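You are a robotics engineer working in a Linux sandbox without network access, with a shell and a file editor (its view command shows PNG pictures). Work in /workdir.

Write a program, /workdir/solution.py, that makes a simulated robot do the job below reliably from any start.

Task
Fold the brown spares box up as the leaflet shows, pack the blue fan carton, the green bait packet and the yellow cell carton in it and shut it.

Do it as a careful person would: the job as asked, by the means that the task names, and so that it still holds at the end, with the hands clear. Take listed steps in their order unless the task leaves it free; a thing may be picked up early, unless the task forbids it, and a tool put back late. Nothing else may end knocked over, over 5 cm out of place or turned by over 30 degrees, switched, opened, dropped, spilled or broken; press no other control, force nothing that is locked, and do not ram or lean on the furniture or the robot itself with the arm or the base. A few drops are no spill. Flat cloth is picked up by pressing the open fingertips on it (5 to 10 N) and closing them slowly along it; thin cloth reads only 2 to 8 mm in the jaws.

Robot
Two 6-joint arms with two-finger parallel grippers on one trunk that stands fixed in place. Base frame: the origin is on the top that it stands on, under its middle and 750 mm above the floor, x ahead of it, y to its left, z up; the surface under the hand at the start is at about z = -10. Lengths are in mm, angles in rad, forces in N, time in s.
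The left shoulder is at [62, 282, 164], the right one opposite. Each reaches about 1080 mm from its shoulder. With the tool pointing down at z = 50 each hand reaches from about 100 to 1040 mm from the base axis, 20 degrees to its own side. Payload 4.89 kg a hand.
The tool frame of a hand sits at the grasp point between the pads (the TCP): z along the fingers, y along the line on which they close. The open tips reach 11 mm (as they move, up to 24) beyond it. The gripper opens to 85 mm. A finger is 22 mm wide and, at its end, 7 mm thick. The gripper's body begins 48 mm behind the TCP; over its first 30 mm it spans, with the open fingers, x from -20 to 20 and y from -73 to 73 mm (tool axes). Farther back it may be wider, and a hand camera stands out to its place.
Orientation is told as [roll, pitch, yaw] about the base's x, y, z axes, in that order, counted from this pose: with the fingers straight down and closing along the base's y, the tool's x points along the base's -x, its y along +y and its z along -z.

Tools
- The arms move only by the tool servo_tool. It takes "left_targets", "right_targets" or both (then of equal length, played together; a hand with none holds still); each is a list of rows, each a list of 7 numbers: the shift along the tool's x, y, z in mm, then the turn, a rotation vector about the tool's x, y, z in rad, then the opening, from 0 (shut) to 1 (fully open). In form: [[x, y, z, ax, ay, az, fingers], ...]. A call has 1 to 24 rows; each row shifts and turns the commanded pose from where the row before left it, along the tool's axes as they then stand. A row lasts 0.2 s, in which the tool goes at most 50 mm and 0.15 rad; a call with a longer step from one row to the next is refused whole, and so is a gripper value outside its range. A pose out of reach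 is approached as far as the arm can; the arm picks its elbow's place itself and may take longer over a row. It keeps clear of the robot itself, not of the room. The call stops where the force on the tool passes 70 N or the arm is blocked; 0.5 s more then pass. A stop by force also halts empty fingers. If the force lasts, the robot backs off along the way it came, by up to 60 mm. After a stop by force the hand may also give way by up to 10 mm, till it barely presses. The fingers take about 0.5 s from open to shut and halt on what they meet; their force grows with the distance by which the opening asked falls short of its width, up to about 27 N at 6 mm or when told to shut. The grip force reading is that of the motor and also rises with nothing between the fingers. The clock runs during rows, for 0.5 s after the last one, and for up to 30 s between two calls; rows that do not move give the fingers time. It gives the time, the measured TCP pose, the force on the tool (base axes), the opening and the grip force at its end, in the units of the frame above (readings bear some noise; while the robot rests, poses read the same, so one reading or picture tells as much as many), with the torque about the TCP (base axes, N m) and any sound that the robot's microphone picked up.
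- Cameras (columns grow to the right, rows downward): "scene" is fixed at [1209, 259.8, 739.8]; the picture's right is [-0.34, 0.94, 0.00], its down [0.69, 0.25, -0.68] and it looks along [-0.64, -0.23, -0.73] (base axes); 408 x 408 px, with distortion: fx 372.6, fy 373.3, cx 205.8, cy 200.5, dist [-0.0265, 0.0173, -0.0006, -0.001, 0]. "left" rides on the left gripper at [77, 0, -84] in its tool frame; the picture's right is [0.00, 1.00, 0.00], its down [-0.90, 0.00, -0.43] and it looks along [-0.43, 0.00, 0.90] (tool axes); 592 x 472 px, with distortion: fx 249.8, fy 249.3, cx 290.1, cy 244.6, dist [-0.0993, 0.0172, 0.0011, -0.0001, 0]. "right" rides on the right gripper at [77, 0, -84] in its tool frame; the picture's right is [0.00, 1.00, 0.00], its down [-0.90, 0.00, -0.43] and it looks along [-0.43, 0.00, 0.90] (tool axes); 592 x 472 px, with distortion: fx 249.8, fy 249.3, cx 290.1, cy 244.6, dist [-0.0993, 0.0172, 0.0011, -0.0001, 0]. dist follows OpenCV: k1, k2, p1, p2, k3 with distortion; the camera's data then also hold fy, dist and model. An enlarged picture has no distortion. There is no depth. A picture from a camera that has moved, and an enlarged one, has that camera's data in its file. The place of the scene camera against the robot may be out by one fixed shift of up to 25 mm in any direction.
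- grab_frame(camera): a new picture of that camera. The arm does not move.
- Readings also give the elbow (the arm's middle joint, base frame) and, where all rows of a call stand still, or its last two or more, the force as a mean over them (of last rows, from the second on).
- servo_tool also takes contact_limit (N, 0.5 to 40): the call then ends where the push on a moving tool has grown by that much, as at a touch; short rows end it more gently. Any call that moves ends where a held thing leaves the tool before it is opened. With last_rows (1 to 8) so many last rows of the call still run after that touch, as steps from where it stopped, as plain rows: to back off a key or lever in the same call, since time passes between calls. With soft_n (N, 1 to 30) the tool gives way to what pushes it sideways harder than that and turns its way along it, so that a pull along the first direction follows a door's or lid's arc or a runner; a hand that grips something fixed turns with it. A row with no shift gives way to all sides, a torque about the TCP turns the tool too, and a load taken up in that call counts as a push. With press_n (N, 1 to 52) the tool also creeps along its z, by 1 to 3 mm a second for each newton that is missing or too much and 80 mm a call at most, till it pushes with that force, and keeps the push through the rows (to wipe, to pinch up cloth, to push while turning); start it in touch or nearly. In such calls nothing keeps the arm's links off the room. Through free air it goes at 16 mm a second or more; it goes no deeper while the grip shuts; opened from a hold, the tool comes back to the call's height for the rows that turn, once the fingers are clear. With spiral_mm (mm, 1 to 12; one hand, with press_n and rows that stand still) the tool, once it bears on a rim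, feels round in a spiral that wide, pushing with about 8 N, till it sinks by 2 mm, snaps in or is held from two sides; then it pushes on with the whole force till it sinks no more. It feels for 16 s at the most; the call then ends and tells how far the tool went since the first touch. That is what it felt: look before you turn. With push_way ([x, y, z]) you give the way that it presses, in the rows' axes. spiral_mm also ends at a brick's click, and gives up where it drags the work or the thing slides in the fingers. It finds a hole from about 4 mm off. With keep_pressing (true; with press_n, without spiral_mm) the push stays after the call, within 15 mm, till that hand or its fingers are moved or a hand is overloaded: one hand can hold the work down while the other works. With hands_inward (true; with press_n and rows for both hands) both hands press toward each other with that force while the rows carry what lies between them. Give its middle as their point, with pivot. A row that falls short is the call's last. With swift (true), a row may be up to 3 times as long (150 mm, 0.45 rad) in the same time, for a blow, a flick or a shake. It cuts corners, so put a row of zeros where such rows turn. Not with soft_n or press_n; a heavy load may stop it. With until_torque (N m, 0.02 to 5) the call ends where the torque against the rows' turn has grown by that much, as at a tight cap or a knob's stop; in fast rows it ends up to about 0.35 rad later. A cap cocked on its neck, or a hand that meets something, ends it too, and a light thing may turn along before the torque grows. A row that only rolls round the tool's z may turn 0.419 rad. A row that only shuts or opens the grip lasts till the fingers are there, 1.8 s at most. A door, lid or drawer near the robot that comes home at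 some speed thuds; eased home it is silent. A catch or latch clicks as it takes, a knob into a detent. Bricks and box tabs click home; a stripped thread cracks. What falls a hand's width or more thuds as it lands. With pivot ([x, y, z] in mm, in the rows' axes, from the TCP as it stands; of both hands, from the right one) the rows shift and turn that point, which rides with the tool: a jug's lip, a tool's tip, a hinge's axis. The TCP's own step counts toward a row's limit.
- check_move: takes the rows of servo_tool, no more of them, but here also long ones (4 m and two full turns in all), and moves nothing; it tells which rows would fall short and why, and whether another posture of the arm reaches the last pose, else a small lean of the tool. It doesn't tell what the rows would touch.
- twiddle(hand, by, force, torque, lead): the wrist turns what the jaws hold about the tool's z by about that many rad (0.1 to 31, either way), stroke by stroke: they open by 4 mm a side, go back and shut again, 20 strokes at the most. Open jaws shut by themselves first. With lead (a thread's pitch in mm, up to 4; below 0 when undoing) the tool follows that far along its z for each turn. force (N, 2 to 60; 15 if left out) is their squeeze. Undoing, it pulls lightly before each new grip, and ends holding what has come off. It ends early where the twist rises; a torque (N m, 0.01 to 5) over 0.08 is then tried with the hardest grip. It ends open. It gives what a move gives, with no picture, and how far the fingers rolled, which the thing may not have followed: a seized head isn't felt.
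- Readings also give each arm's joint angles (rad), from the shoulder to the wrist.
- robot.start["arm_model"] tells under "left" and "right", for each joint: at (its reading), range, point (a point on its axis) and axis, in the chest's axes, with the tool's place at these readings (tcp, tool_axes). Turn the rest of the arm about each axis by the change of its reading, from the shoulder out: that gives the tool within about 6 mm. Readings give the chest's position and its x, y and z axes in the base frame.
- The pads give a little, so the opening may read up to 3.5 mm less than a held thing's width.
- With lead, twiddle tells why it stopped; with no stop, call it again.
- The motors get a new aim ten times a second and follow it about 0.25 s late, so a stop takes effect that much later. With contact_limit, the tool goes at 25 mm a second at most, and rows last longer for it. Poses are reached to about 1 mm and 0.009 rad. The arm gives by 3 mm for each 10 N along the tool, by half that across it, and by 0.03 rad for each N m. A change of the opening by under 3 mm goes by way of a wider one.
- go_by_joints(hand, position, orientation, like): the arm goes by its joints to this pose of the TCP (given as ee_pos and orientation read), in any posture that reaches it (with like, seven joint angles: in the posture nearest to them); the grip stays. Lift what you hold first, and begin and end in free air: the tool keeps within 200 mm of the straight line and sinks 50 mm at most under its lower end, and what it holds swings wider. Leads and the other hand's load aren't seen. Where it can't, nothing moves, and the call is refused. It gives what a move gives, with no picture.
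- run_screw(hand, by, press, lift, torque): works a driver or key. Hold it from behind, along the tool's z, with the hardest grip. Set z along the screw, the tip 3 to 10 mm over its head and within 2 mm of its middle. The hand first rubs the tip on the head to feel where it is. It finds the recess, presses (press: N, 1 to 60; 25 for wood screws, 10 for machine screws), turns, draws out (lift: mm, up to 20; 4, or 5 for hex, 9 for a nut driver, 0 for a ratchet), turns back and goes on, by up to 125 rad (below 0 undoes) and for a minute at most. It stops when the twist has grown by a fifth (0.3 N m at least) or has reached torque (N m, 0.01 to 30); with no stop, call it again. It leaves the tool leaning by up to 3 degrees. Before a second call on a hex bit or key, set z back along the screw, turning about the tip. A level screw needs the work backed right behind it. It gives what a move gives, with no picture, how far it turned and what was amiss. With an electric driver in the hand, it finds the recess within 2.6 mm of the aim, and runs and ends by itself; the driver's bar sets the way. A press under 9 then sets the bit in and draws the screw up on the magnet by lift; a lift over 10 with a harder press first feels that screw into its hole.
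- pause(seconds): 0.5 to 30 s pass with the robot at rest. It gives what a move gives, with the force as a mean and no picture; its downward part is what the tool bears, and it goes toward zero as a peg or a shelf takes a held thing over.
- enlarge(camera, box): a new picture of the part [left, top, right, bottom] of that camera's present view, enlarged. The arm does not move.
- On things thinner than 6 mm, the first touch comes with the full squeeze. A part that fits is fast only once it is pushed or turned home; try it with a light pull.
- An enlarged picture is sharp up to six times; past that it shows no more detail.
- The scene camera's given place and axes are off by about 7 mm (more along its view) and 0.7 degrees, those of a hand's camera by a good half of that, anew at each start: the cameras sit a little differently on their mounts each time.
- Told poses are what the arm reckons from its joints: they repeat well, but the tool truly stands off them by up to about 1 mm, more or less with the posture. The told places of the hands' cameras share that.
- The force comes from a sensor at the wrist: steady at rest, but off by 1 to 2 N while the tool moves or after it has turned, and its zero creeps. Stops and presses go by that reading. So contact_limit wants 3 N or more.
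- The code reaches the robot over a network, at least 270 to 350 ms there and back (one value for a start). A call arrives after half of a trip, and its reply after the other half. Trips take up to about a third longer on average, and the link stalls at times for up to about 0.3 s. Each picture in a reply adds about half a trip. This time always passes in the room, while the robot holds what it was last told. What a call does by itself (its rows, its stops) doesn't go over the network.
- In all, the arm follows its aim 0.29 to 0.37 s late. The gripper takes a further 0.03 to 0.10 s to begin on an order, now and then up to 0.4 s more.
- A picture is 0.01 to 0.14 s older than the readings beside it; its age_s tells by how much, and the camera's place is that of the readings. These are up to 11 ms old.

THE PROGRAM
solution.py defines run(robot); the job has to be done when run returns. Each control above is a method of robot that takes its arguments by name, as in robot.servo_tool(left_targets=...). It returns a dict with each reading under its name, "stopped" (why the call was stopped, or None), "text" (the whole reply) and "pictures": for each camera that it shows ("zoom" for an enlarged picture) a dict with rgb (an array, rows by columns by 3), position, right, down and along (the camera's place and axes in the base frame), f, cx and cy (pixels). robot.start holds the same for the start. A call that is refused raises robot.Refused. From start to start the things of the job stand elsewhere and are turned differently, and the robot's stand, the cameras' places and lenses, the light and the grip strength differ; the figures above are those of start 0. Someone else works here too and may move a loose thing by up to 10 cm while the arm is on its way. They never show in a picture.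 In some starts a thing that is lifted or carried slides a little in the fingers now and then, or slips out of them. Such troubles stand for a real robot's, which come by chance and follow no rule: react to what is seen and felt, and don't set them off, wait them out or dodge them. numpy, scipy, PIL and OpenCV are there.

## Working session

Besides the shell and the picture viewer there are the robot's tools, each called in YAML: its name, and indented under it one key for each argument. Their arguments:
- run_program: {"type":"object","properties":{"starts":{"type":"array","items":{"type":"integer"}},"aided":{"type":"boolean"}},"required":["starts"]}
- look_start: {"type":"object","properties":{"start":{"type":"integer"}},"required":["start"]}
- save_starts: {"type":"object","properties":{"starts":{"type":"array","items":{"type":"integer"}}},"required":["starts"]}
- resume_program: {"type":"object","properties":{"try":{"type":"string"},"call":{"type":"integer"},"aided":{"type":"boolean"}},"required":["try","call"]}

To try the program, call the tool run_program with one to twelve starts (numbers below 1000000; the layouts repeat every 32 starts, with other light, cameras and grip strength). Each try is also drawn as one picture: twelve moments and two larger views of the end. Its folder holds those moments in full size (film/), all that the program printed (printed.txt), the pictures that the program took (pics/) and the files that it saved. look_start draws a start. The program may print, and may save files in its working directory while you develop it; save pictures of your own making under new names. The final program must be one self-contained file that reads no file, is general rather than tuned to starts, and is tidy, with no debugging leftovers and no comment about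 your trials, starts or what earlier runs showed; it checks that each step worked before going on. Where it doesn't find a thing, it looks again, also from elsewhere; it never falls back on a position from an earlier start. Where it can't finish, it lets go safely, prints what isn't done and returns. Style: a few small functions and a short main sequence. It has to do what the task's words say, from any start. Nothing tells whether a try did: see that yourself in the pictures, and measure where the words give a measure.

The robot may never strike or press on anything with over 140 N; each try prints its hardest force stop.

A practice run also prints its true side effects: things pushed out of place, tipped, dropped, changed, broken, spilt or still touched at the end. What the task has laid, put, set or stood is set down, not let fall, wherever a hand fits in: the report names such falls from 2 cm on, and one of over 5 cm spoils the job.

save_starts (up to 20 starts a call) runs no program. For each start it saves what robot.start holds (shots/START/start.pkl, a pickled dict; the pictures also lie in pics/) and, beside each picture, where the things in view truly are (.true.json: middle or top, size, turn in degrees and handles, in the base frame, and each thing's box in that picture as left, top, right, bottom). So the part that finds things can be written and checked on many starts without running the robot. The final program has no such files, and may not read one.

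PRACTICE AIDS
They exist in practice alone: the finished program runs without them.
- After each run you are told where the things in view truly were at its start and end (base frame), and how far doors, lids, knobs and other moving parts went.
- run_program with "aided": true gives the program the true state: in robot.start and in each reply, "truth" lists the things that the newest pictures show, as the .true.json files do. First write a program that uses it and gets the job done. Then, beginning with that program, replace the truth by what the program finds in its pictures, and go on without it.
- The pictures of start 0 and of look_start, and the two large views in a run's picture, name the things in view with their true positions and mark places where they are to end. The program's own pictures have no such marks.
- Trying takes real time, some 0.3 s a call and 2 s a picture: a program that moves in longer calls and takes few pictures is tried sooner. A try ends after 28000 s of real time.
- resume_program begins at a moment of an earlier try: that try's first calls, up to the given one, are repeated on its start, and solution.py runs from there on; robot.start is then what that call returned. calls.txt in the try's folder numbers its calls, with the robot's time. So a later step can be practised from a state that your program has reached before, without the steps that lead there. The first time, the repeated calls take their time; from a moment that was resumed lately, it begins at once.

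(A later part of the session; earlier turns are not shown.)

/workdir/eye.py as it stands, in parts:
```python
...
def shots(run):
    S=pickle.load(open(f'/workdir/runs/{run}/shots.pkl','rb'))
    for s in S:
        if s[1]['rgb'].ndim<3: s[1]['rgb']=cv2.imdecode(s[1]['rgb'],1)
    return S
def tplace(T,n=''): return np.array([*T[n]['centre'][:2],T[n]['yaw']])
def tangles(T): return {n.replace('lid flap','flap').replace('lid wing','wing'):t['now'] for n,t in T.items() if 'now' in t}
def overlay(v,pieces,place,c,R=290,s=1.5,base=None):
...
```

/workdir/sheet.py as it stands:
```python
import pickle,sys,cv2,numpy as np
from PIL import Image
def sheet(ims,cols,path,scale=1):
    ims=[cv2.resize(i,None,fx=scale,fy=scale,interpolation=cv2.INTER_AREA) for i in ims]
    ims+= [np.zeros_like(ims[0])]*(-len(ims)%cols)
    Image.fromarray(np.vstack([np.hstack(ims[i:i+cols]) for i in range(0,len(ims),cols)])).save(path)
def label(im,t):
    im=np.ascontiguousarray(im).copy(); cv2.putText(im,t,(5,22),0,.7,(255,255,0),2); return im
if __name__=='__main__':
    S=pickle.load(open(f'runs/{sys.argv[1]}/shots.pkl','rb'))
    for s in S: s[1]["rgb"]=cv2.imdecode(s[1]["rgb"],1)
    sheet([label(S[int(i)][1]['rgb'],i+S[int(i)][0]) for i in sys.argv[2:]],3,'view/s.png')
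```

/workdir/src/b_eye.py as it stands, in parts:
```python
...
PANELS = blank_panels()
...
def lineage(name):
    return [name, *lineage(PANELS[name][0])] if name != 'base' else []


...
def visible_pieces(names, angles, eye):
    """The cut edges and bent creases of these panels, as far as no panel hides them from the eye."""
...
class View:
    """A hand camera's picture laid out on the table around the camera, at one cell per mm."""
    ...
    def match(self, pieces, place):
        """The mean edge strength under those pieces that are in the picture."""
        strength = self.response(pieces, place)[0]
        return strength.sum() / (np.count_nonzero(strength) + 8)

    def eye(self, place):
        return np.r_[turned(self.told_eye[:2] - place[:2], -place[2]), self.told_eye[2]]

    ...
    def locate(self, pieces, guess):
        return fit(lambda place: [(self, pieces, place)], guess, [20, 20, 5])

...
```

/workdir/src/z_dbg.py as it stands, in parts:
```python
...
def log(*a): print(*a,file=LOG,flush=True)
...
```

```bash
cd /workdir && cat src/b_eye.py && cat src/z_dbg.py && cat mk.py && cat ed.py
```

```text
def blank_panels():
    """Each panel's parent and its outline on the flat blank, from one end of its crease to the other."""
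    def mirrored(*half):
        return [*half, *[(-x, y) for x, y in half[::-1]]]
    panels = {
        'front wall': ('base', mirrored((82.5, -61.6), (82.5, -106.6))),
        'wall top': ('front wall', mirrored((79, -106.6), (79, -113.4))),
        'inner wall': ('wall top', mirrored((79, -113.4), (76, -155), (61, -155), (60, -158), (29, -158), (28, -155))),
        'back wall': ('base', mirrored((82.5, 61.6), (82.5, 106.5))),
        'lid': ('back wall', mirrored((77, 106.5), (77, 219.8))),
        'flap': ('lid', mirrored((72, 219.8), (60, 256)))}
    for s, side in SIDES.items():
        for name, parent, outline in (
                ('side', 'base', [(81.5, -58.3), (126.5, -58.3), (126.5, 58.3), (81.5, 58.3)]),
                ('front ear', side + ' side', [(84, -58.3), (84, -116.3), (114.5, -116.3), (124.5, -96), (124.5, -58.3)]),
                ('back ear', side + ' side', [(84, 58.3), (84, 110.3), (114.5, 110.3), (124.5, 90), (124.5, 58.3)]),
                ('wing', 'lid', [(77, 112), (89, 116.5), (104, 134.5), (114, 152.5), (114, 199), (77, 212)])):
            panels[f'{side} {name}'] = (parent, [(s * x, y) for x, y in outline])
    return {name: (parent, np.c_[outline, np.full(len(outline), CARD)]) for name, (parent, outline) in panels.items()}


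def strokes(outline):
    """Cuts an outline into short pieces: an array of pieces by two ends by xyz."""
    ends = [np.linspace(a, b, 1 + int(np.linalg.norm(b - a) / 5)) for a, b in zip(outline, outline[1:])]
    return np.concatenate([np.stack([e[:-1], e[1:]], 1) for e in ends])


def crease_under(point):
    for name, (_, flat) in PANELS.items():
        if np.linalg.norm(flat[[0, -1]] - point, axis=1).sum() < np.linalg.norm(flat[0] - flat[-1]) + 0.1:
            return name


SIDES = {1: 'right', -1: 'left'}
CARD = 3.0
STAND = 190
PANELS = blank_panels()
CREASES = {name: [crease_under(piece.mean(0)) for piece in strokes(flat)] for name, (_, flat) in PANELS.items()}


def lineage(name):
    return [name, *lineage(PANELS[name][0])] if name != 'base' else []


def folded(points, name, angles):
    """Where points of a flat panel come to lie when the creases are bent by these angles."""
    for link in lineage(name):
        flat = PANELS[link][1]
        crease = (flat[0] - flat[-1]) / np.linalg.norm(flat[0] - flat[-1])
        angle = angles.get(link, 0) * np.sign(np.cross(crease, flat[1] - flat[0])[2])
        points = (points - flat[0]) @ Rotation.from_rotvec(-angle * crease, degrees=True).as_matrix() + flat[0]
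    return points


def visible_pieces(names, angles, eye):
    """The cut edges and bent creases of these panels, as far as no panel hides them from the eye."""
    pieces = np.concatenate([folded(strokes(PANELS[name][1]), name, angles)[[not c or angles.get(c, 0) > 45 for c in CREASES[name]]]
                             for name in names])
    for name, (_, flat) in PANELS.items():
        outline = folded(flat, name, angles)
        axes = np.linalg.svd(outline - outline[0])[2]
        corners, start, ends = ((p - outline[0]) @ axes.T for p in (outline, eye, pieces.mean(1)))
        crossing = start + (ends - start) * start[2] / (start[2] - ends[:, 2:] + 1e-9)
        sides = np.cross(np.roll(corners, -1, 0) - corners, crossing[:, None] - corners)[..., 2]
        pieces = pieces[~((ends[:, 2] * np.sign(start[2]) < -2) & ((sides >= 0).all(1) | (sides <= 0).all(1)))]
    return pieces


class View:
    """A hand camera's picture laid out on the table around the camera, at one cell per mm."""
    REACH = 450

    def __init__(self, picture, mount):
        self.told_axes = np.array([picture[key] for key in ('right', 'down', 'along')])
        self.told_eye = np.array(picture['position']) - [0, 0, TABLE]
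        self.mount = mount
        x, y = np.mgrid[-self.REACH:self.REACH, -self.REACH:self.REACH]
        rays = np.dstack([x, y, np.full(x.shape, -self.told_eye[2])]) @ self.told_axes.T
        u, v = (rays[..., i] / np.maximum(rays[..., 2], 1) for i in (0, 1))
        (k1, k2, p1, p2, k3), r = picture['dist'], u * u + v * v
        bulge = 1 + k1 * r + k2 * r ** 2 + k3 * r ** 3
        column = picture['cx'] + picture['f'] * (u * bulge + 2 * p1 * u * v + p2 * (r + 2 * u * u))
        row = picture['cy'] + picture['fy'] * (v * bulge + 2 * p2 * u * v + p1 * (r + 2 * v * v))
        column[r > 2.5] = -9
        self.rgb = cv2.remap(np.asarray(picture['rgb'], np.uint8), np.dstack([column, row]).astype('f4'), None, cv2.INTER_LINEAR)
        self.edges = self.edge_field() * cv2.erode(self.rgb.any(2).astype('u1'), np.ones((21, 21)))
        self.smooth = gaussian_filter(self.edges, 1.5)

    def edge_field(self):
        """Edges of brightness and of colour, as complex numbers at twice the edge's angle and at most 1 long."""
        red, green, blue = cv2.split(np.log(self.rgb.astype('f4') + 10))
        channels = cv2.merge([green, 3 * (red - green), 1.5 * (green - blue)])
        detail = cv2.GaussianBlur(channels, (0, 0), 1) - cv2.GaussianBlur(channels, (0, 0), 5)
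        across, along = np.gradient(detail, axis=(0, 1))
        field = ((along - 1j * across) ** 2).sum(2)
        return field / (abs(field) + gaussian_filter(abs(field), 4) + 0.008 ** 2)

    def cells(self, points, place):
        """Where points of a frame that lies at place show in the view."""
        rays = np.concatenate([placed(points[..., :2], place), points[..., 2:]], -1) - self.told_eye
        slant = Rotation.from_rotvec(self.mount[3:], degrees=True).as_matrix()
        rays = (rays @ self.told_axes.T - self.mount[:3]) @ slant @ self.told_axes
        return self.REACH - rays[..., :2] * self.told_eye[2] / rays[..., 2:]

    def response(self, pieces, place, offsets=(0,)):
        """How well an edge runs along each piece at these offsets from it, the offset cells and the pieces' normals."""
        ends = self.cells(pieces, place)
        way = np.exp(1j * np.angle((ends[:, 1] - ends[:, 0]) @ [1, 1j]))
        normals = np.c_[-way.imag, way.real]
        cells = ends.mean(1) + np.multiply.outer(offsets, normals)
        return (map_coordinates(self.smooth, cells.T, order=1).T / way ** 2).real, cells, normals

    def match(self, pieces, place):
        """The mean edge strength under those pieces that are in the picture."""
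        strength = self.response(pieces, place)[0]
        return strength.sum() / (np.count_nonzero(strength) + 8)

    def eye(self, place):
        return np.r_[turned(self.told_eye[:2] - place[:2], -place[2]), self.told_eye[2]]

    def bend(self, name, angles, place):
        """The angle of a crease at which its panels' edges show best."""
        names = [other for other in PANELS if name in lineage(other)]
        return max(range(-41 if 'ear' in name else 1, 131, 2),
                   key=lambda angle: self.match(visible_pieces(names, {**angles, name: angle}, self.eye(place)), place))

    def locate(self, pieces, guess):
        return fit(lambda place: [(self, pieces, place)], guess, [20, 20, 5])

    def search(self, pieces, near, span, swing):
        """The place within span mm and swing degrees of near at which most of the pieces lie on edges."""
        coarse, steps = np.pad(gaussian_filter(self.edges, 3)[::4, ::4], 200), span // 4
        best = (-np.inf, None)
        for yaw in near[2] + np.arange(-swing, swing, 1.5):
            _, cells, normals = self.response(pieces, np.r_[near[:2], yaw])
            score = -sum((coarse[i - steps:i + steps, j - steps:j + steps] / complex(*normal) ** 2).real
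                         for (i, j), normal in zip((cells[0] / 4 + 200.5).astype(int), normals))
            shift = 4 * (np.array(np.unravel_index(score.argmax(), score.shape)) - steps)
            best = max(best, (score.max(), (*(near[:2] + shift), yaw)))
        return np.array(best[1])

    def patches(self, low, high):
        """The outlines of the larger patches between two HSV colours, beyond the robot's stand."""
        mask = cv2.inRange(cv2.cvtColor(cv2.GaussianBlur(self.rgb, (0, 0), 0.8), cv2.COLOR_RGB2HSV), low, high)
        mask[:max(0, int(self.REACH + STAND - self.told_eye[0]))] = 0
        mask = cv2.morphologyEx(cv2.morphologyEx(mask, cv2.MORPH_OPEN, np.ones((3, 3))), cv2.MORPH_CLOSE, np.ones((7, 7)))
        hulls = map(cv2.convexHull, cv2.findContours(mask, cv2.RETR_EXTERNAL, cv2.CHAIN_APPROX_NONE)[0])
        return [hull[:, 0, ::-1] for hull in hulls if cv2.contourArea(hull) > 800]

    def spot(self, item, floor):
        """The place at which the item, lying at this height, fits a patch of its colour, or None."""
        corners = np.array([(x, y, z) for x in (-0.5, 0.5) for y in (-0.5, 0.5) for z in (0, 1)]) * item.size + [0, 0, floor]
        ways = np.array([cos(np.arange(0, 360, 10)), sin(np.arange(0, 360, 10))])

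        def misses(place, outline):
            margins = (self.cells(corners, place) @ ways).max(0) - (outline @ ways).max(0)
            return margins - 0.7 * margins.mean()
        fits = [least_squares(misses, [*(outline.mean(0) - self.REACH + self.told_eye[:2]), yaw], args=[outline], max_nfev=15)
                for outline in self.patches(*item.colours) for yaw in range(0, 180, 30)]
        best = min(fits, key=lambda result: result.cost, default=None)
        return best.x if best and np.sqrt(np.mean(best.fun ** 2)) < 3 else None


def fit(model, guess, doubt, widths=(8, 5, 3, 3)):
    """Adjusts the guess till the model's pieces lie on edges. Gives it and the mean edge strength under them.

    model(values) gives (view, pieces, place) for each view; doubt is how far each value may be off.
    """
    values = guess = np.array(guess, float)
    for width in widths:
        offsets, matches = np.arange(-width, width + 0.1, 0.25), []
        for view, pieces, place in model(values):
            strength, cells, normals = view.response(pieces, place, offsets)
            pick = (strength * (1 - 0.5 * (offsets[:, None] / width) ** 2)).argmax(0), np.arange(len(pieces))
            matches.append((cells[pick], normals * strength[pick].clip(0)[:, None]))

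        def misses(values):
            across = [((view.cells(pieces.mean(1), place) - cells) * normals).sum(1)
                      for (view, pieces, place), (cells, normals) in zip(model(values), matches)]
            return np.concatenate([*across, (values - guess) / doubt])
        values = least_squares(misses, values, loss='soft_l1', f_scale=0.5, x_scale=doubt, max_nfev=8).x
    return values, min(view.match(pieces, place) for view, pieces, place in model(values))


import pickle,sys,time as _t
np.set_printoptions(suppress=True,precision=1,linewidth=200)
LOG=open('log.txt','w'); SHOTS=[]
def log(*a): print(*a,file=LOG,flush=True)
class Spy:
    def __init__(s,robot): s.r=robot; s.start=robot.start; s.Refused=robot.Refused; s.T={}; s.t=robot.start.get('time',0); s.n=0; s.take(robot.start)
    def take(s,r):
        s.t=r.get('time',s.t)
        for t in r.get('truth') or []: s.T[t['name'].replace('brown spares box','').strip()]=dict(t,time=s.t)
    def __getattr__(s,n):
        def f(**kw):
            r=getattr(s.r,n)(**kw); s.n+=1; s.take(r)
            if n in('servo_tool','pause'):
                odd=[l[:110] for l in r['text'].split('\n') if not l.startswith(('time','left_','right_','chest','left joints','right joints','stops so'))]
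                if odd: log('  !',s.n,odd)
            return r
        return f
def short(n): return ''.join(w[0] for w in n.split())
LAST={}
def tplace(g):
    T=g.robot.T
    if '' not in T: return g.place
    if T['']['time']<T.get('inside',T[''])['time']: return np.r_[T['inside']['top'][:2]-turned((0,1.7),T['inside']['yaw']),T['inside']['yaw']]
    return np.array([*T['']['centre'][:2],T['']['yaw']])
def show(g,tag,h):
    T=g.robot.T; p=g.pose(h); A={short(n):round(t['now']) for n,t in T.items() if 'now' in t}
    if '' in T: A['box']=(*map(int,tplace(g)),T['']['tilt'])
    for i in ITEMS:
        if i.name in T: A[i.name[:3]]=(*map(int,T[i.name]['centre']),int(T[i.name]['yaw']),T[i.name]['tilt'])
    ch={k:v for k,v in A.items() if k not in LAST or np.abs(np.subtract(v,LAST[k])).max()>1}; LAST.update(ch)
    log(f"{g.robot.n} {tag} {h[0]}({p['x']:.1f} {p['y']:.1f} {p['z']:.1f}) g{p['gap']:.0f} F{g.force(h):.0f}",*[f'{k}={v}'.replace(' ','') for k,v in ch.items()])
_move=Rig.move
def move(g,h,*a,**k):
    try: return _move(g,h,*a,**k)
    finally: show(g,sys._getframe(1).f_code.co_name,h)
Rig.move=move
_picture,_look,_survey,_fit,_bend,_spot,_attempt,_run=picture,look,survey,fit,View.bend,View.spot,attempt,run
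G=None; Q=[]
def picture(rig,hand):
    p=rig.robot.grab_frame(camera=hand)['pictures'][hand]
    SHOTS.append((sys._getframe(2).f_code.co_name,dict(p,hand=hand,rgb=cv2.imencode('.png',np.asarray(p['rgb'],np.uint8))[1],n=rig.robot.n,mount=rig.mounts[hand].copy(),angles=dict(rig.angles),place=rig.place.copy()),dict(rig.robot.T),rig.robot.t))
    return View(p,rig.mounts[hand])
def fit(*a):
    r=_fit(*a); Q.append(round(r[1],2)); return r
def err(g):
    e=g.place-tplace(g); e[2]=wrap(e[2]); q=' '.join(map(str,Q)); Q.clear(); return f'{g.place} err {e} q {q}'
def look(g,*a,**k):
    try: return _look(g,*a,**k)
    finally: log(g.robot.n,'LOOK',len(SHOTS)-1,err(g))
def survey(g,h):
    try: return _survey(g,h)
    finally: log(g.robot.n,'SURVEY',err(g),g.mounts[h])
def bend(v,name,*a):
    r=_bend(v,name,*a); log(G.robot.n,'BEND',name,r,'true',G.robot.T.get(name.replace('flap','lid flap').replace('wing','lid wing'),{}).get('now')); return r
def spot(v,item,floor):
    r=_spot(v,item,floor); t=G.robot.T.get(item.name)
    log(G.robot.n,'SPOT',item.name[:3],r,*(('err',r[:2]-t['centre'][:2],'box',turned(r[:2]-G.place[:2],-G.place[2])) if t and r is not None else ())); return r
View.bend,View.spot=bend,spot
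def attempt(g,step):
    global G,FROM; G=g
    if FROM:
        if step.__name__!=FROM[0]: return True
        g.__dict__.update(pickle.loads(FROM[1])); FROM=None
    if step.__name__==UNTIL: return False
    log(g.robot.n,'STEP',step.__name__,round(g.robot.t),round(_t.time()-T0))
    pickle.dump({k:v for k,v in g.__dict__.items() if k not in('robot','state')},open(f'at_{step.__name__}.pkl','wb'))
    return _attempt(g,step)
def print(*a):
    import builtins; builtins.print(G.robot.n,*a) ; LOG.write(f'{G.robot.n} PRINT {a}\n')
def log(*a): LOG.write(' '.join(map(str,a))+'\n'); LOG.flush()
def run(robot):
    global T0; T0=_t.time()
    try: _run(Spy(robot))
    finally: log('END',round(_t.time()-T0),LAST); pickle.dump(SHOTS,open('shots.pkl','wb'))
"""mk.py [final] | [until=STEP] [from=RUN:STEP]"""
import sys,py_compile,re
o=dict(a.split('=') if '=' in a else (a,1) for a in sys.argv[1:])
s=''.join(open(f'/workdir/src/{n}.py').read() for n in('a_rig','b_eye','c_job'))
if 'final' not in o:
    s+=open('/workdir/src/z_dbg.py').read()+f"UNTIL={o.get('until')!r}\nFROM=None\n"
    if 'from' in o:
        r,st=o['from'].split(':'); s+=f"FROM=({o.get('as',st)!r},{open(f'/workdir/runs/{r}/at_{st}.pkl','rb').read()!r})\n"
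        print('resume call',re.search(r'(\d+) STEP '+st,open(f'/workdir/runs/{r}/log.txt').read())[1])
    if 'extra' in o: s+=open(o['extra']).read()
open('/workdir/solution.py','w').write(s); py_compile.compile('/workdir/solution.py',doraise=True); print('built',s.count('\n'))
import re,sys
def put(path,text):
    """replace top-level defs in path by those in text (append if new)"""
    s=open(path).read()
    for blk in re.split(r'\n(?=(?:def|class) )','\n'+text.strip('\n'))[1:]:
        name=re.match(r'(?:def|class) (\w+)',blk).group(1)
        m=re.search(r'^(?:def|class) '+name+r'\b.*?(?=^\S|\Z)(?<=\n)',s,re.S|re.M) 
        m=re.search(r'^(?:def|class) '+name+r'\b[^\n]*\n(?:[ \t][^\n]*\n|\n)*',s,re.M)
        blk=blk.rstrip('\n')+'\n\n\n'
        s=s[:m.start()]+blk+s[m.end():] if m else s.rstrip('\n')+'\n\n\n'+blk
    open(path,'w').write(s)
if __name__=='__main__': put(sys.argv[1],sys.stdin.read())
```

```bash
cd /workdir; ls; ls view | head -50; cat x_base.py; cat sm.py
```

```text
(ctx4, 02:00) FINAL-STYLE code: src/a_rig.py b_eye.py c_job.py (+z_dbg.py wrappers). python mk.py [final] [until=STEP] [from=RUN:STEP] builds solution.py. old/v49 = last aided experiment. full run ~18 min real.
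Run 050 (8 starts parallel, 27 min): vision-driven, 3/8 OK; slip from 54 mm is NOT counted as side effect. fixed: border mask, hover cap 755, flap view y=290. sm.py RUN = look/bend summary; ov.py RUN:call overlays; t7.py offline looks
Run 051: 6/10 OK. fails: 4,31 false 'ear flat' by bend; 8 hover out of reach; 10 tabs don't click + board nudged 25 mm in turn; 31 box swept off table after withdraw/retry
__pycache__
data.py
ed.py
eye.py
lib0.py
lib1.py
mk.py
old
ov.py
pics
runs
sheet.py
shots
sm.py
solution.py
src
st1.py
st2.py
start0
t1.py
t2.py
t3.py
t4.py
t5.py
t6.py
t7.py
tab.py
view
vis.py
x.py
x_base.py
grip.png
lay.png
leaf.png
leaf0.png
ortho.png
ortho_raw.png
s.png
scenes0.png
scenes1.png
def rehold(rig, hand):
    a=rig.aim[hand]; out=a[:2]-ARM_FOOT[hand]; a[:2]-=.2*24*out/np.linalg.norm(out); a[2]-=23.3; a[6]=0
def tab(rig,tag=''):
    T=rig.robot.T; a=np.cumsum([T[n]['now'] for n in('front wall','wall top','inner wall')]); L=np.array([45,6.8,44.6]); p=rig.pose('right')
    print(tag,f"y{p['y']:.1f} z{p['z']:.1f} g{p['gap']:.1f}",np.r_[turned(rig.state['right_wrist_force'][:2],20),rig.state['right_wrist_force'][2]].round(),[T[n]['now'] for n in('front wall','wall top','inner wall')],'tab %.2f %.2f'%(-61.6-L@cos(a),1.5+L@sin(a)),'clicks',rig.clicks)
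def run(robot):
    global G
    G=rig=Rig(Spy(robot)); rig.place=tplace(rig); rehold(rig,'left'); experiment(rig)
"""sm.py RUN: summary of looks and bends"""
import sys,re,glob,numpy as np
for d in sorted(glob.glob(f'runs/{sys.argv[1]}*')):
    L=open(d+'/log.txt').read().split('\n'); o=[];b=[]
    for l in L:
        if ' LOOK ' in l or ' SURVEY ' in l:
            e=np.array(re.search(r'err \[(.*?)\]',l)[1].split(),float); q=list(map(float,l.split(' q ')[1].split('[')[0].split()))
            if np.hypot(*e[:2])>3 or abs(e[2])>1.5 or max(q or [0])<.19 or len(q)>2: o.append(f'{l.split()[0]}:{e[0]:.0f},{e[1]:.0f},{e[2]:.0f}/{max(q or [0])*100:.0f}'+'*'*(len(q)//2-1))
        if ' BEND ' in l: w=l.split(); b.append(f"{w[-4][0]}{w[-3]}/{w[-1].split('.')[0]}".replace('/None',''))
    print(d[5:],'|',*o,'|',*b)
```

View /workdir/view/leaf.png

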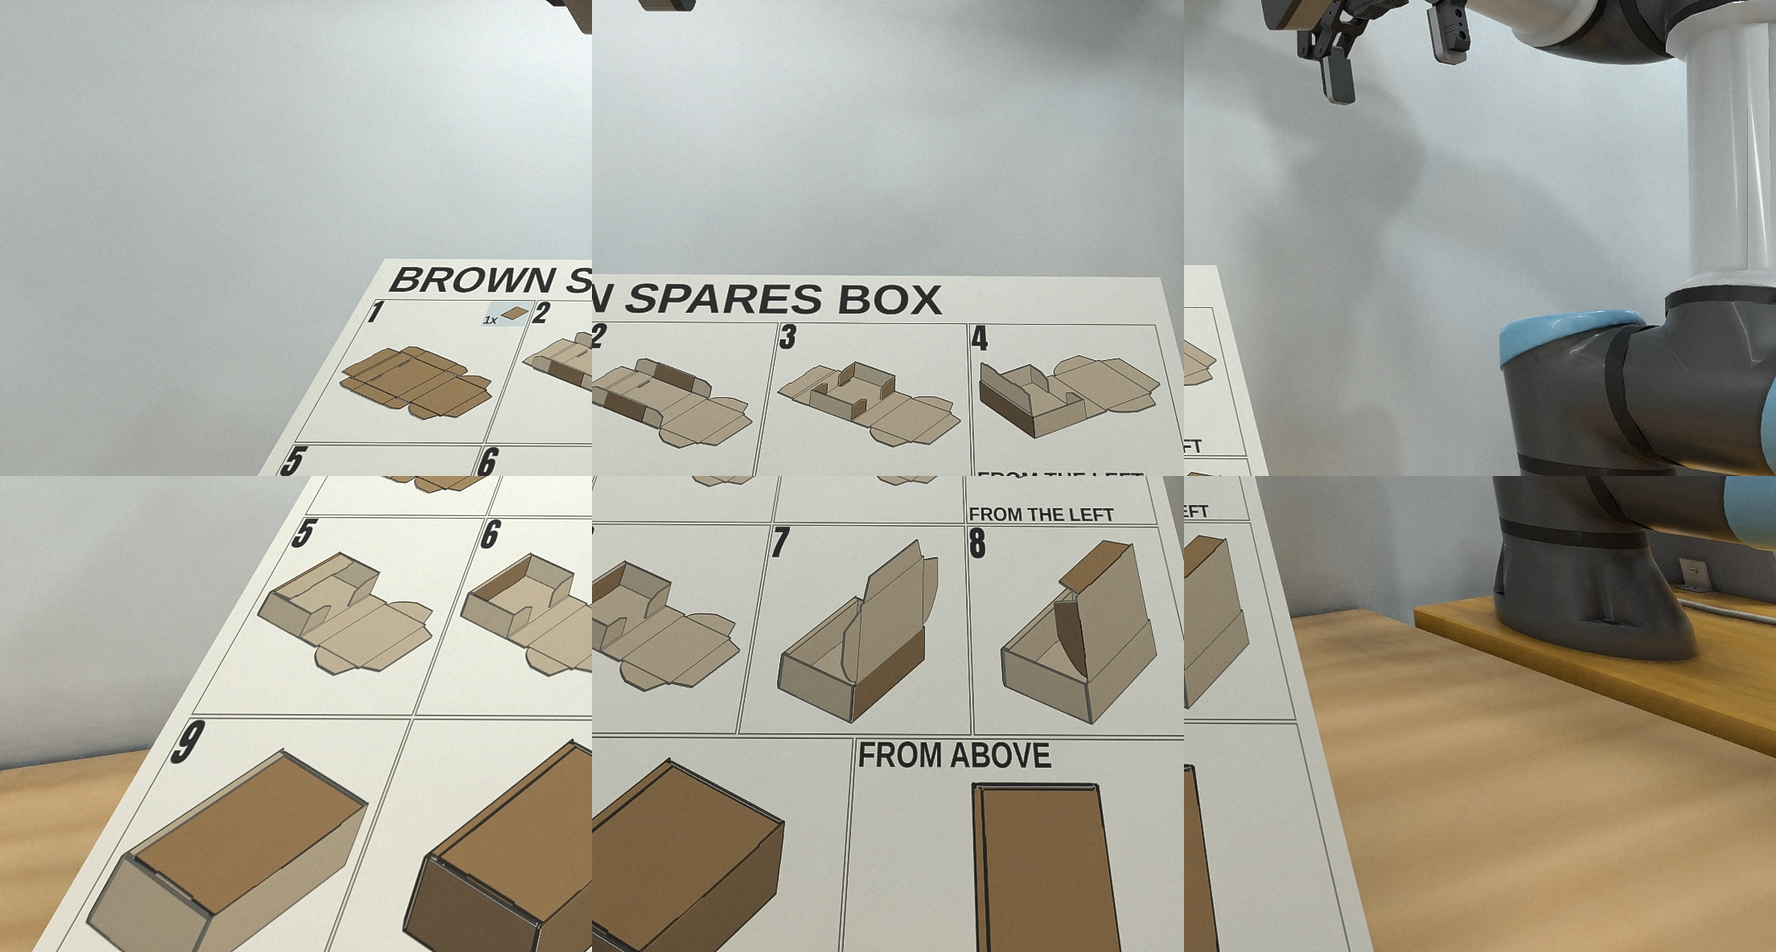

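```bash
cd /workdir && cat x.py; python sm.py 051; python sm.py 050; grep -h "BEND" runs/05[01]*/log.txt | awk '{$1="";print}' | sort | uniq -c | sort -k2 | awk '{$1="";$2="";print}' | grep ear | tr '\n' ';' | cut -c1-3500
```

```text
def rehold(rig, hand):
    a=rig.aim[hand]; out=a[:2]-ARM_FOOT[hand]; a[:2]-=.2*24*out/np.linalg.norm(out); a[2]-=23.3; a[6]=0
def tab(rig,tag=''):
    T=rig.robot.T; a=np.cumsum([T[n]['now'] for n in('front wall','wall top','inner wall')]); L=np.array([45,6.8,44.6]); p=rig.pose('right')
    print(tag,f"y{p['y']:.1f} z{p['z']:.1f} g{p['gap']:.1f}",np.r_[turned(rig.state['right_wrist_force'][:2],20),rig.state['right_wrist_force'][2]].round(),[T[n]['now'] for n in('front wall','wall top','inner wall')],'tab %.2f %.2f'%(-61.6-L@cos(a),1.5+L@sin(a)),'clicks',rig.clicks)
def run(robot):
    global G
    G=rig=Rig(Spy(robot)); rig.place=tplace(rig); rehold(rig,'left'); experiment(rig)
def experiment(rig):
    def m(tag,*w,**k): rig.move('right',*w,**k); tab(rig,tag)
    m('in',jaws(-80, -30, 70), jaws(-75, -40, 20), step=6)
    for g in (0,6,7.5):
        m('near',to(y=-58.3,z=18,gap=14),step=2,rest=2)
        m(f'pinch{g}',to(gap=g),to(z=22),step=1.5,rest=4)
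        m('open',to(gap=14,z=26),to(gap=24),step=1.5,rest=3)
    m('near',to(y=-58.3,z=38,gap=14),step=4,rest=2)
    m(f'pinch',to(gap=0),to(z=42),step=1.5,rest=4)
    m('open',to(gap=14,z=44),to(gap=24),step=1,rest=3)
051_start10 | 48:-1,1,-0/40 98:0,-0,0/23* 171:-0,-3,0/24* | s93/89 s109/86 e89/59 e91/60 e83/78 e99/78
051_start12 | 48:-0,-2,-0/40 99:1,-2,-1/33* 142:0,-1,-1/34* 166:1,-0,-0/36* 199:3,-2,0/28* | s95/89 s107/89 e89/62 e89/62 e81/78 e83/78 e97/92 e97/92 w117/97 w95/98 f57/54 l89/92
051_start18 | 57:-2,-1,0/37 107:-1,0,0/29* 149:2,-0,1/30* 173:-0,0,0/30* 206:-1,1,-0/30* | s101/87 s87/88 e89/61 e91/61 e97/79 e83/78 e99/94 e99/92 w97/98 w103/98 f55/54 l89/92
051_start19 | 57:2,-1,0/37 107:0,-1,0/28* 149:0,-1,0/30* 173:3,1,1/31* 206:0,-1,1/29* 211:4,-0,-0/24 | s95/88 s107/88 e89/61 e89/61 e83/79 e79/78 e97/92 e99/91 w117/97 w95/97 f55/54 l97/92
051_start3 | 55:-1,2,-0/40 105:-0,0,0/32* 166:-1,1,0/33* 190:-1,1,0/34* 223:-1,1,-0/28* | s105/86 s105/88 e91/59 e91/61 e83/78 e83/79 e95/91 e97/93 w121/100 w95/98 f55/54 l89/92
051_start30 | 29:-0,-1,-0/17 47:-0,-2,-0/37 84:1,-2,0/22* 129:1,1,-0/31* 153:1,0,0/34* 186:1,0,0/26* | s105/89 s107/87 e89/60 e91/61 e83/79 e81/78 e95/92 e95/92 w97/97 w103/97 f55/54 l97/92
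051_start31 | 48:1,-1,0/39 99:0,-2,-0/31* | s93/88 s105/90 e89/62 e89/61 e97/78 e3/77 e3/79 e3/79
051_start4 | 49:0,1,-0/38 100:-0,-1,-0/27* 144:-0,-0,0/31** | s101/86 s105/90 e91/61 e89/61 e91/77 e3/79 e3/80 e3/80 e3/80 e-1/80 e-1/80
051_start45 | 48:0,-2,0/36 98:1,-2,-0/31* 140:1,-1,-0/35* 164:1,-0,-0/36* 197:-0,-1,-0/27* 271:3,-1,-0/28 288:3,-1,-0/27 | s95/89 s113/88 e91/62 e91/61 e81/78 e79/78 e97/93 e99/91 w117/97 w95/97 f57/54 l89/92
051_start8 | |
050_start11 | 150:3,-0,0/23 201:4,-0,-1/26 239:4,-0,-0/29 271:3,-0,-0/28 | s93/89 s89/89 e89/61 e89/60 e97/78 e97/78 e101/92 e93/89 w95/97 w101/97 f55/54 l87/92
050_start17 | 93:-0,-2,-0/18 | s103/87 s87/89 e89/63 e89/62 e97/78 e83/78 e95/92 e95/91 w115/97 w99/97 f59/54 l87/92
050_start18 | 179:2,-1,1/17 187:6,12,1/18 195:13,27,-2/17 205:13,31,-2/19 | s99/87 s107/87 e91/60 e89/60 e83/78 e83/79 e97/92 e97/92 w111/98 w95/98 f91/0
050_start21 | 75:2,-2,-1/0 214:2,2,2/22 317:-3,-0,-0/31 | s101/88 s89/91 e91/61 e89/62 e97/77 e91/77 e95/92 e97/92 w115/98 w109/98 f63/54 l87/92
050_start3 | 176:3,7,0/21 183:3,8,-0/0 195:2,7,-0/20 203:0,13,-0/16 211:4,15,-1/20 221:4,15,-1/23 340:2,7,0/20 | s105/87 s105/88 e89/60 e89/60 e83/78 e83/78 e95/92 e97/93 w109/99 w97/97 f61/0 l129/55 l119/54
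050_start30 | 26:20,-180,5/9** 52:-0,-1,0/15 178:8,15,1/18 188:1,-0,0/25* 196:8,16,1/21 206:13,33,-2/18 | s107/89 s109/87 e91/61 e91/61 e81/78 e81/78 e97/93 e97/91 w95/97 w101/97 f93/0
050_start4 | 179:4,8,2/20 187:8,16,1/20 197:12,28,-2/21 | s101/87 s87/90 e89/61 e89/61 e91/79 e97/79 e97/92 e101/93 w111/98 w109/97 f85/0
050_start8 | 26:22,-172,-1/8** 66:2,2,-0/0 86:1,1,-0/0 |
  left back ear 101 true 93.1;  left back ear 89 true 60.6;  left back ear 89 true 60.8;  left back ear 89 true 60.9;  left back ear 89 true 61.0;  left back ear 89 true 61.1;  left back ear 89 true 61.6;  left back ear 89 true 62.1;  left back ear 89 true 62.2;  left back ear 91 true 60.7;  left back ear 91 true 61.0;  left back ear 91 true 61.4;  left back ear 91 true 61.5;  left back ear 91 true 61.7;  left back ear 93 true 89.6;  left back ear 95 true 91.2;  left back ear 95 true 92.0;  left back ear 97 true 91.4;  left back ear 97 true 92.1;  left back ear 97 true 92.6;  left back ear 97 true 93.0;  left back ear 97 true 93.2;  left back ear 99 true 91.1;  left back ear 99 true 91.6;  left back ear 99 true 92.0;  left front ear -1 true 80.3;  left front ear 3 true 77.7;  left front ear 3 true 79.5;  left front ear 3 true 79.6;  left front ear 3 true 79.7;  left front ear 3 true 80.2;  left front ear 79 true 78.2;  left front ear 79 true 78.5;  left front ear 81 true 78.0;  left front ear 81 true 78.9;  left front ear 83 true 78.1;  left front ear 83 true 78.8;  left front ear 83 true 78.9;  left front ear 83 true 79.4;  left front ear 83 true 79.9;  left front ear 91 true 77.7;  left front ear 97 true 78.8;  left front ear 97 true 79.2;  left front ear 99 true 78.3;  right back ear 101 true 92.9;  right back ear 89 true 59.5;  right back ear 89 true 60.4;  right back ear 89 true 60.9;  right back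 ear 89 true 61.1;  right back ear 89 true 61.4;  right back ear 89 true 61.5;  right back ear 89 true 62.1;  right back ear 89 true 62.5;  right back ear 89 true 63.6;  right back ear 91 true 59.9;  right back ear 91 true 60.6;  right back ear 91 true 61.7;  right back ear 91 true 61.9;  right back ear 91 true 62.3;  right back ear 95 true 91.0;  right back ear 95 true 92.1;  right back ear 95 true 92.2;  right back ear 95 true 92.3;  right back ear 95 true 92.4;  right back ear 97 true 92.2;  right back ear 97 true 92.5;  right back ear 97 true 92.6;  right back ear 97 true 93.0;  right back ear 97 true 93.6;  right back ear 99 true 94.6;  right front ear 81 true 78.2;  right front ear 81 true 78.5;  right front ear 81 true 78.8;  right front ear 83 true 78.1;  right front ear 83 true 78.4;  right front ear 83 true 78.5;  right front ear 83 true 78.6;  right front ear 83 true 79.1;  right front ear 83 true 79.7;  right front ear 91 true 77.6;  right front ear 91 true 79.0;  right front ear 97 true 77.7;  right front ear 97 true 78.4;  right front ear 97 true 78.8;  right front ear 97 true 79.0;
```

```bash
cd /workdir && cat eye.py && cat t7.py && cat ov.py && sed -n 30,60p runs/051_start4/log.txt | cut -c1-170
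```

```text
import pickle,glob,time,sys
exec(''.join(open(f'/workdir/src/{n}.py').read() for n in('a_rig','b_eye','c_job')))
from sheet import sheet,label
np.set_printoptions(suppress=True,precision=2,linewidth=200)
def shots(run):
    S=pickle.load(open(f'/workdir/runs/{run}/shots.pkl','rb'))
    for s in S:
        if s[1]['rgb'].ndim<3: s[1]['rgb']=cv2.imdecode(s[1]['rgb'],1)
    return S
def tplace(T,n=''): return np.array([*T[n]['centre'][:2],T[n]['yaw']])
def tangles(T): return {n.replace('lid flap','flap').replace('lid wing','wing'):t['now'] for n,t in T.items() if 'now' in t}
def overlay(v,pieces,place,c,R=290,s=1.5,base=None):
    im=v.rgb if base is None else base
    c0=v.cells(np.array([[*c,0.]]),place)[0].astype(int)-R
    im=np.pad(im,((400,400),(400,400),(0,0)))[c0[0]+400:c0[0]+400+2*R,c0[1]+400:c0[1]+400+2*R]
    im=cv2.resize(im,None,fx=s,fy=s,interpolation=cv2.INTER_CUBIC)
    if pieces is not None:
        for p in (v.cells(pieces.mean(1),place)-c0+.5)*s: cv2.circle(im,(int(p[1]*16-8),int(p[0]*16-8)),12,(255,0,255),-1,cv2.LINE_AA,4)
    return im
from eye import *
def one(run):
    out=[]; L=open(f'runs/{run}/log.txt').read()
    steps=[(int(n),s) for n,s in re.findall(r'(\d+) STEP (\w+)',L)]; B=dict(re.findall(r'(\d+) BEND ([a-z ]+) ',L))
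    for tag,p,T,t in shots(run):
        if tag!='look': continue
        st=[s for n,s in steps if n<=p['n']][-1]
        v=View(p,p['mount']); A=p['angles']; tp=tplace(T) if T['']['time']==t else np.r_[T['inside']['top'][:2]-turned((0,1.7),T['inside']['yaw']),T['inside']['yaw']]
        steady=[n for n in PANELS if all(A.get(k,0) in(0,90) for k in lineage(n))]
        P=visible_pieces(steady,A,v.eye(tp)); m=lambda x:[(v,P,x)]
        x,q=fit(m,tp+[2,-2,.7],[20,20,5]); x2,q2=fit(m,v.search(P,tp+[30,-50,5],120,24),[20,20,5]); q3=fit(m,v.search(P,tp+[0,0,60],120,24),[20,20,5])[1]
        b=B.get(str(p['n']))
        out.append((st+' '+(b or ''),x-tp,q,abs(x2-tp).max() if q2>q else 0,q3,(v.bend(b,A,x),round(tangles(T)[b])) if b else None))
    return out
if __name__=='__main__':
    from multiprocessing import Pool
    O=sum(Pool(2).map(one,[d[5:] for d in glob.glob(f'runs/{sys.argv[1]}*')]),[])
    for tag in dict.fromkeys(o[0] for o in O):
        o=[o for o in O if o[0]==tag]; E=np.array([k[1] for k in o])
        print(tag,abs(E).max(0).round(1),f'q{min(k[2] for k in o):.2f} srch{max(k[3] for k in o):.0f} false{max(k[4] for k in o):.2f}',*['%d/%d'%k[5] for k in o if k[5] and 'lid' in tag])
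"""ov.py RUN:idx ... overlays of the steady pieces at the true (or assumed) place"""
from eye import *
ims=[]
for a in sys.argv[1:]:
    run,i=a.split(':'); S=shots(run); tag,p,T,t=[s for s in S if s[1]['n']==int(i)][0]
    v=View(p,p['mount']); A=p['angles']; pl=tplace(T) if T else p['place']
    steady=[n for n in PANELS if all(A.get(k,0) in(0,90) for k in lineage(n))]
    ims.append(label(overlay(v,visible_pieces(steady,A,v.eye(pl)),pl,(0,80),R=240,s=1.1),a))
sheet(ims,3,'view/s.png')
34 hover l(754.8 192.2 180.6) g85 F3
35 LOOK 10 [735.3 113.3  36.6] err [ 0.3  0.3 -0.4] q 0.31 0.31
37 lift_edge l(65.9 0.1 8.8) g0 F4
38 lift_edge l(55.7 -0.1 0.1) g0 F7
39 lift_edge l(45.1 0.8 29.1) g0 F11 rs=40
40 fold_over l(-18.8 0.8 24.4) g0 F11 rbe=-19 rs=144 rfe=-19
42 fold_over l(40.8 -0.0 79.7) g0 F4 rbe=-14 rs=87 rfe=-14
44 hover l(754.9 193.7 180.1) g85 F2
45 BEND right side 101 true 86.9
45 STEP turn_blank 144 170
46 park r(560.1 69.0 339.5) g0 F3 box=(732,110,37,0)
47 hover r(379.5 -399.9 339.0) g85 F1
48 hover l(755.2 193.1 180.3) g85 F2
49 LOOK 12 [732.1 110.8  36.6] err [ 0.1  0.8 -0.4] q 0.28 0.38 0.38
50 pinch l(81.0 0.2 13.5) g45 F1
51 pinch l(81.3 0.6 14.0) g3 F2 rs=90
52 slide l(80.6 0.4 13.8) g3 F2 box=(729,119,37,0)
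53 slide l(80.7 0.4 13.5) g3 F2 box=(729,125,28,0)
54 slide l(80.5 0.0 13.5) g3 F2 box=(729,129,18,0)
55 slide l(81.0 -0.2 13.7) g3 F2 box=(729,132,8,0)
56 slide l(80.9 -0.3 13.5) g3 F3 box=(729,132,-1,0)
57 slide l(81.0 -0.2 13.5) g3 F3 box=(729,132,-10,0)
58 slide l(81.3 -0.5 13.7) g3 F3 box=(729,128,-20,0)
59 let_go l(81.6 0.1 13.9) g40 F3 rs=87
60 let_go l(81.5 -0.5 109.8) g40 F4
62 hover l(755.0 209.5 180.6) g85 F3
63 LOOK 13 [728.9 128.2 -19.9] err [-1.1 -0.8  0.1] q 0.38 0.38
63 STEP fold_second_side 187 217
64 hover r(479.5 -99.5 339.9) g85 F1
65 hold r(-1.3 -41.3 109.7) g0 F4
66 press r(-1.1 -41.1 16.0) g0 F3
```

```bash
cd /workdir && cat > t8.py <<'E'
"""offline crease readings with nominal parent angles"""
from eye import *
def one(run):
    out=[]; L=open(f'runs/{run}/log.txt').read(); B=dict(re.findall(r'(\d+) BEND ([a-z ]+) ',L))
    for tag,p,T,t in shots(run):
        b=B.get(str(p['n']))
        if not b or b=='lid': continue
        v=View(p,p['mount']); A=dict(p['angles']); TA=tangles(T)
        for k in A:
            if 'side' in k and 60<A[k]!=90: A[k]=88
            if 'back ear' in k and A[k]>0: A[k]=61 if 'inner wall' not in A else 92
            if 'front ear' in k and A[k]>0: A[k]=79
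            if 'wing' in k: A[k]=97
        x=p['place'] if b=='flap' else v.locate(visible_pieces([n for n in PANELS if all(A.get(k,0) in(0,90) for k in lineage(n))],A,v.eye(p['place'])),p['place'])[0]
        curves=[]
        for low in (-1,12):
            c=[]
            for a in range(-41,131,2):
                P=visible_pieces([b],{**A,b:a},v.eye(x)); P=P[P[:,0,2]>low] if 'ear' in b else P
                c.append(v.match(P,x) if len(P) and (a>0 or 'ear' in b) else 0)
            curves.append(c)
        out.append((run,b,TA[b],[TA.get(b[:-4]+e+' ear') for e in('front','back')],np.array(curves)))
    return out
if __name__=='__main__':
    from multiprocessing import Pool
    O=sum(Pool(2).map(one,[d[5:] for d in glob.glob('runs/051*')+glob.glob('runs/050*')]),[]); pickle.dump(O,open('t8.pkl','wb'))
    R=np.arange(-41,131,2)
    for b in dict.fromkeys(o[1] for o in O):
        print(b,*[f"{o[2]:.0f}:{R[o[4][1].argmax()]}" for o in O if o[1]==b])
    print([o[3] for o in O if 'side' in o[1]][:8])
E
time python t8.py
```

```text
left side 90:97 90:107 89:95 87:103 87:99 89:95 89:109 91:105 90:105 90:105 88:101 90:107 89:107 88:97 90:107 87:101
right side 87:109 89:95 88:107 88:109 89:109 88:113 88:107 87:99 89:93 87:97 92:109 87:97 87:109 88:107 90:105 88:107
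right back ear 60:91 62:89 93:95 61:89 92:97 60:91 91:95 61:89 95:99 62:91 94:97 60:91 92:95 62:91 62:89 64:89 92:95 62:91 92:95 61:89 92:95 62:91 93:97 61:91 92:97 62:89 93:101 61:91 92:95
left back ear 61:91 62:89 92:97 61:89 91:99 62:91 93:97 61:61 92:97 61:95 92:101 62:91 92:95 61:91 61:89 62:89 91:95 62:91 93:97 62:85 93:99 62:91 91:97 61:89 93:97 61:89 90:93 61:91 93:97
right front ear 78:97 78:97 79:97 78:97 79:97 78:97 80:97 78:97 79:97 79:97 78:97 79:97 79:97 79:97 78:97 78:97
left front ear 78:97 78:97 78:97 79:97 79:97 78:99 78:97 80:97 80:97 80:99 80:89 80:97 80:99 78:97 80:97 80:97 79:85 78:97 79:99 79:85 80:97 79:97 79:97
right wing 98:117 98:117 100:121 98:97 98:117 97:97 97:115 98:113 98:115 97:109 98:97 97:95 99:97
left wing 98:95 98:95 99:95 98:103 97:95 97:103 97:97 98:109 98:111 98:103 98:97 97:101 97:107
flap 55:57 54:55 54:55 54:55 54:57 54:55 54:55 54:57 0:63 0:65 0:85 54:55 0:63
[[-25.6, -25.7], [-13.4, -13.4], [-22.0, -22.0], [-25.7, -25.7], [-21.6, -21.6], [-18.9, -18.9], [-13.0, -13.1], [-20.1, -20.1]]
real	0m46.094s
user	1m28.656s
sys	0m1.401s
```

```bash
cd /workdir && cat > t9.py <<'E'
from eye import *
run=sys.argv[1]; L=open(f'runs/{run}/log.txt').read(); B=dict(re.findall(r'(\d+) BEND ([a-z ]+) ',L)); ims=[]; seen=set()
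for tag,p,T,t in shots(run):
    b=B.get(str(p['n']))
    if not b or b in seen or b not in('left side','left back ear','left front ear','left wing'): continue
    seen.add(b); v=View(p,p['mount']); A=tangles(T); x=tplace(T)
    P=visible_pieces([n for n in PANELS if b.split(' ',1)[1] in n],A,v.eye(x))
    ims.append(label(overlay(v,P,x,(0,175 if 'wing' in b else 0),R=150,s=2.6),b))
sheet(ims,2,'view/s.png')
E
python t9.py 051_start12
```

```text
(no output)
```

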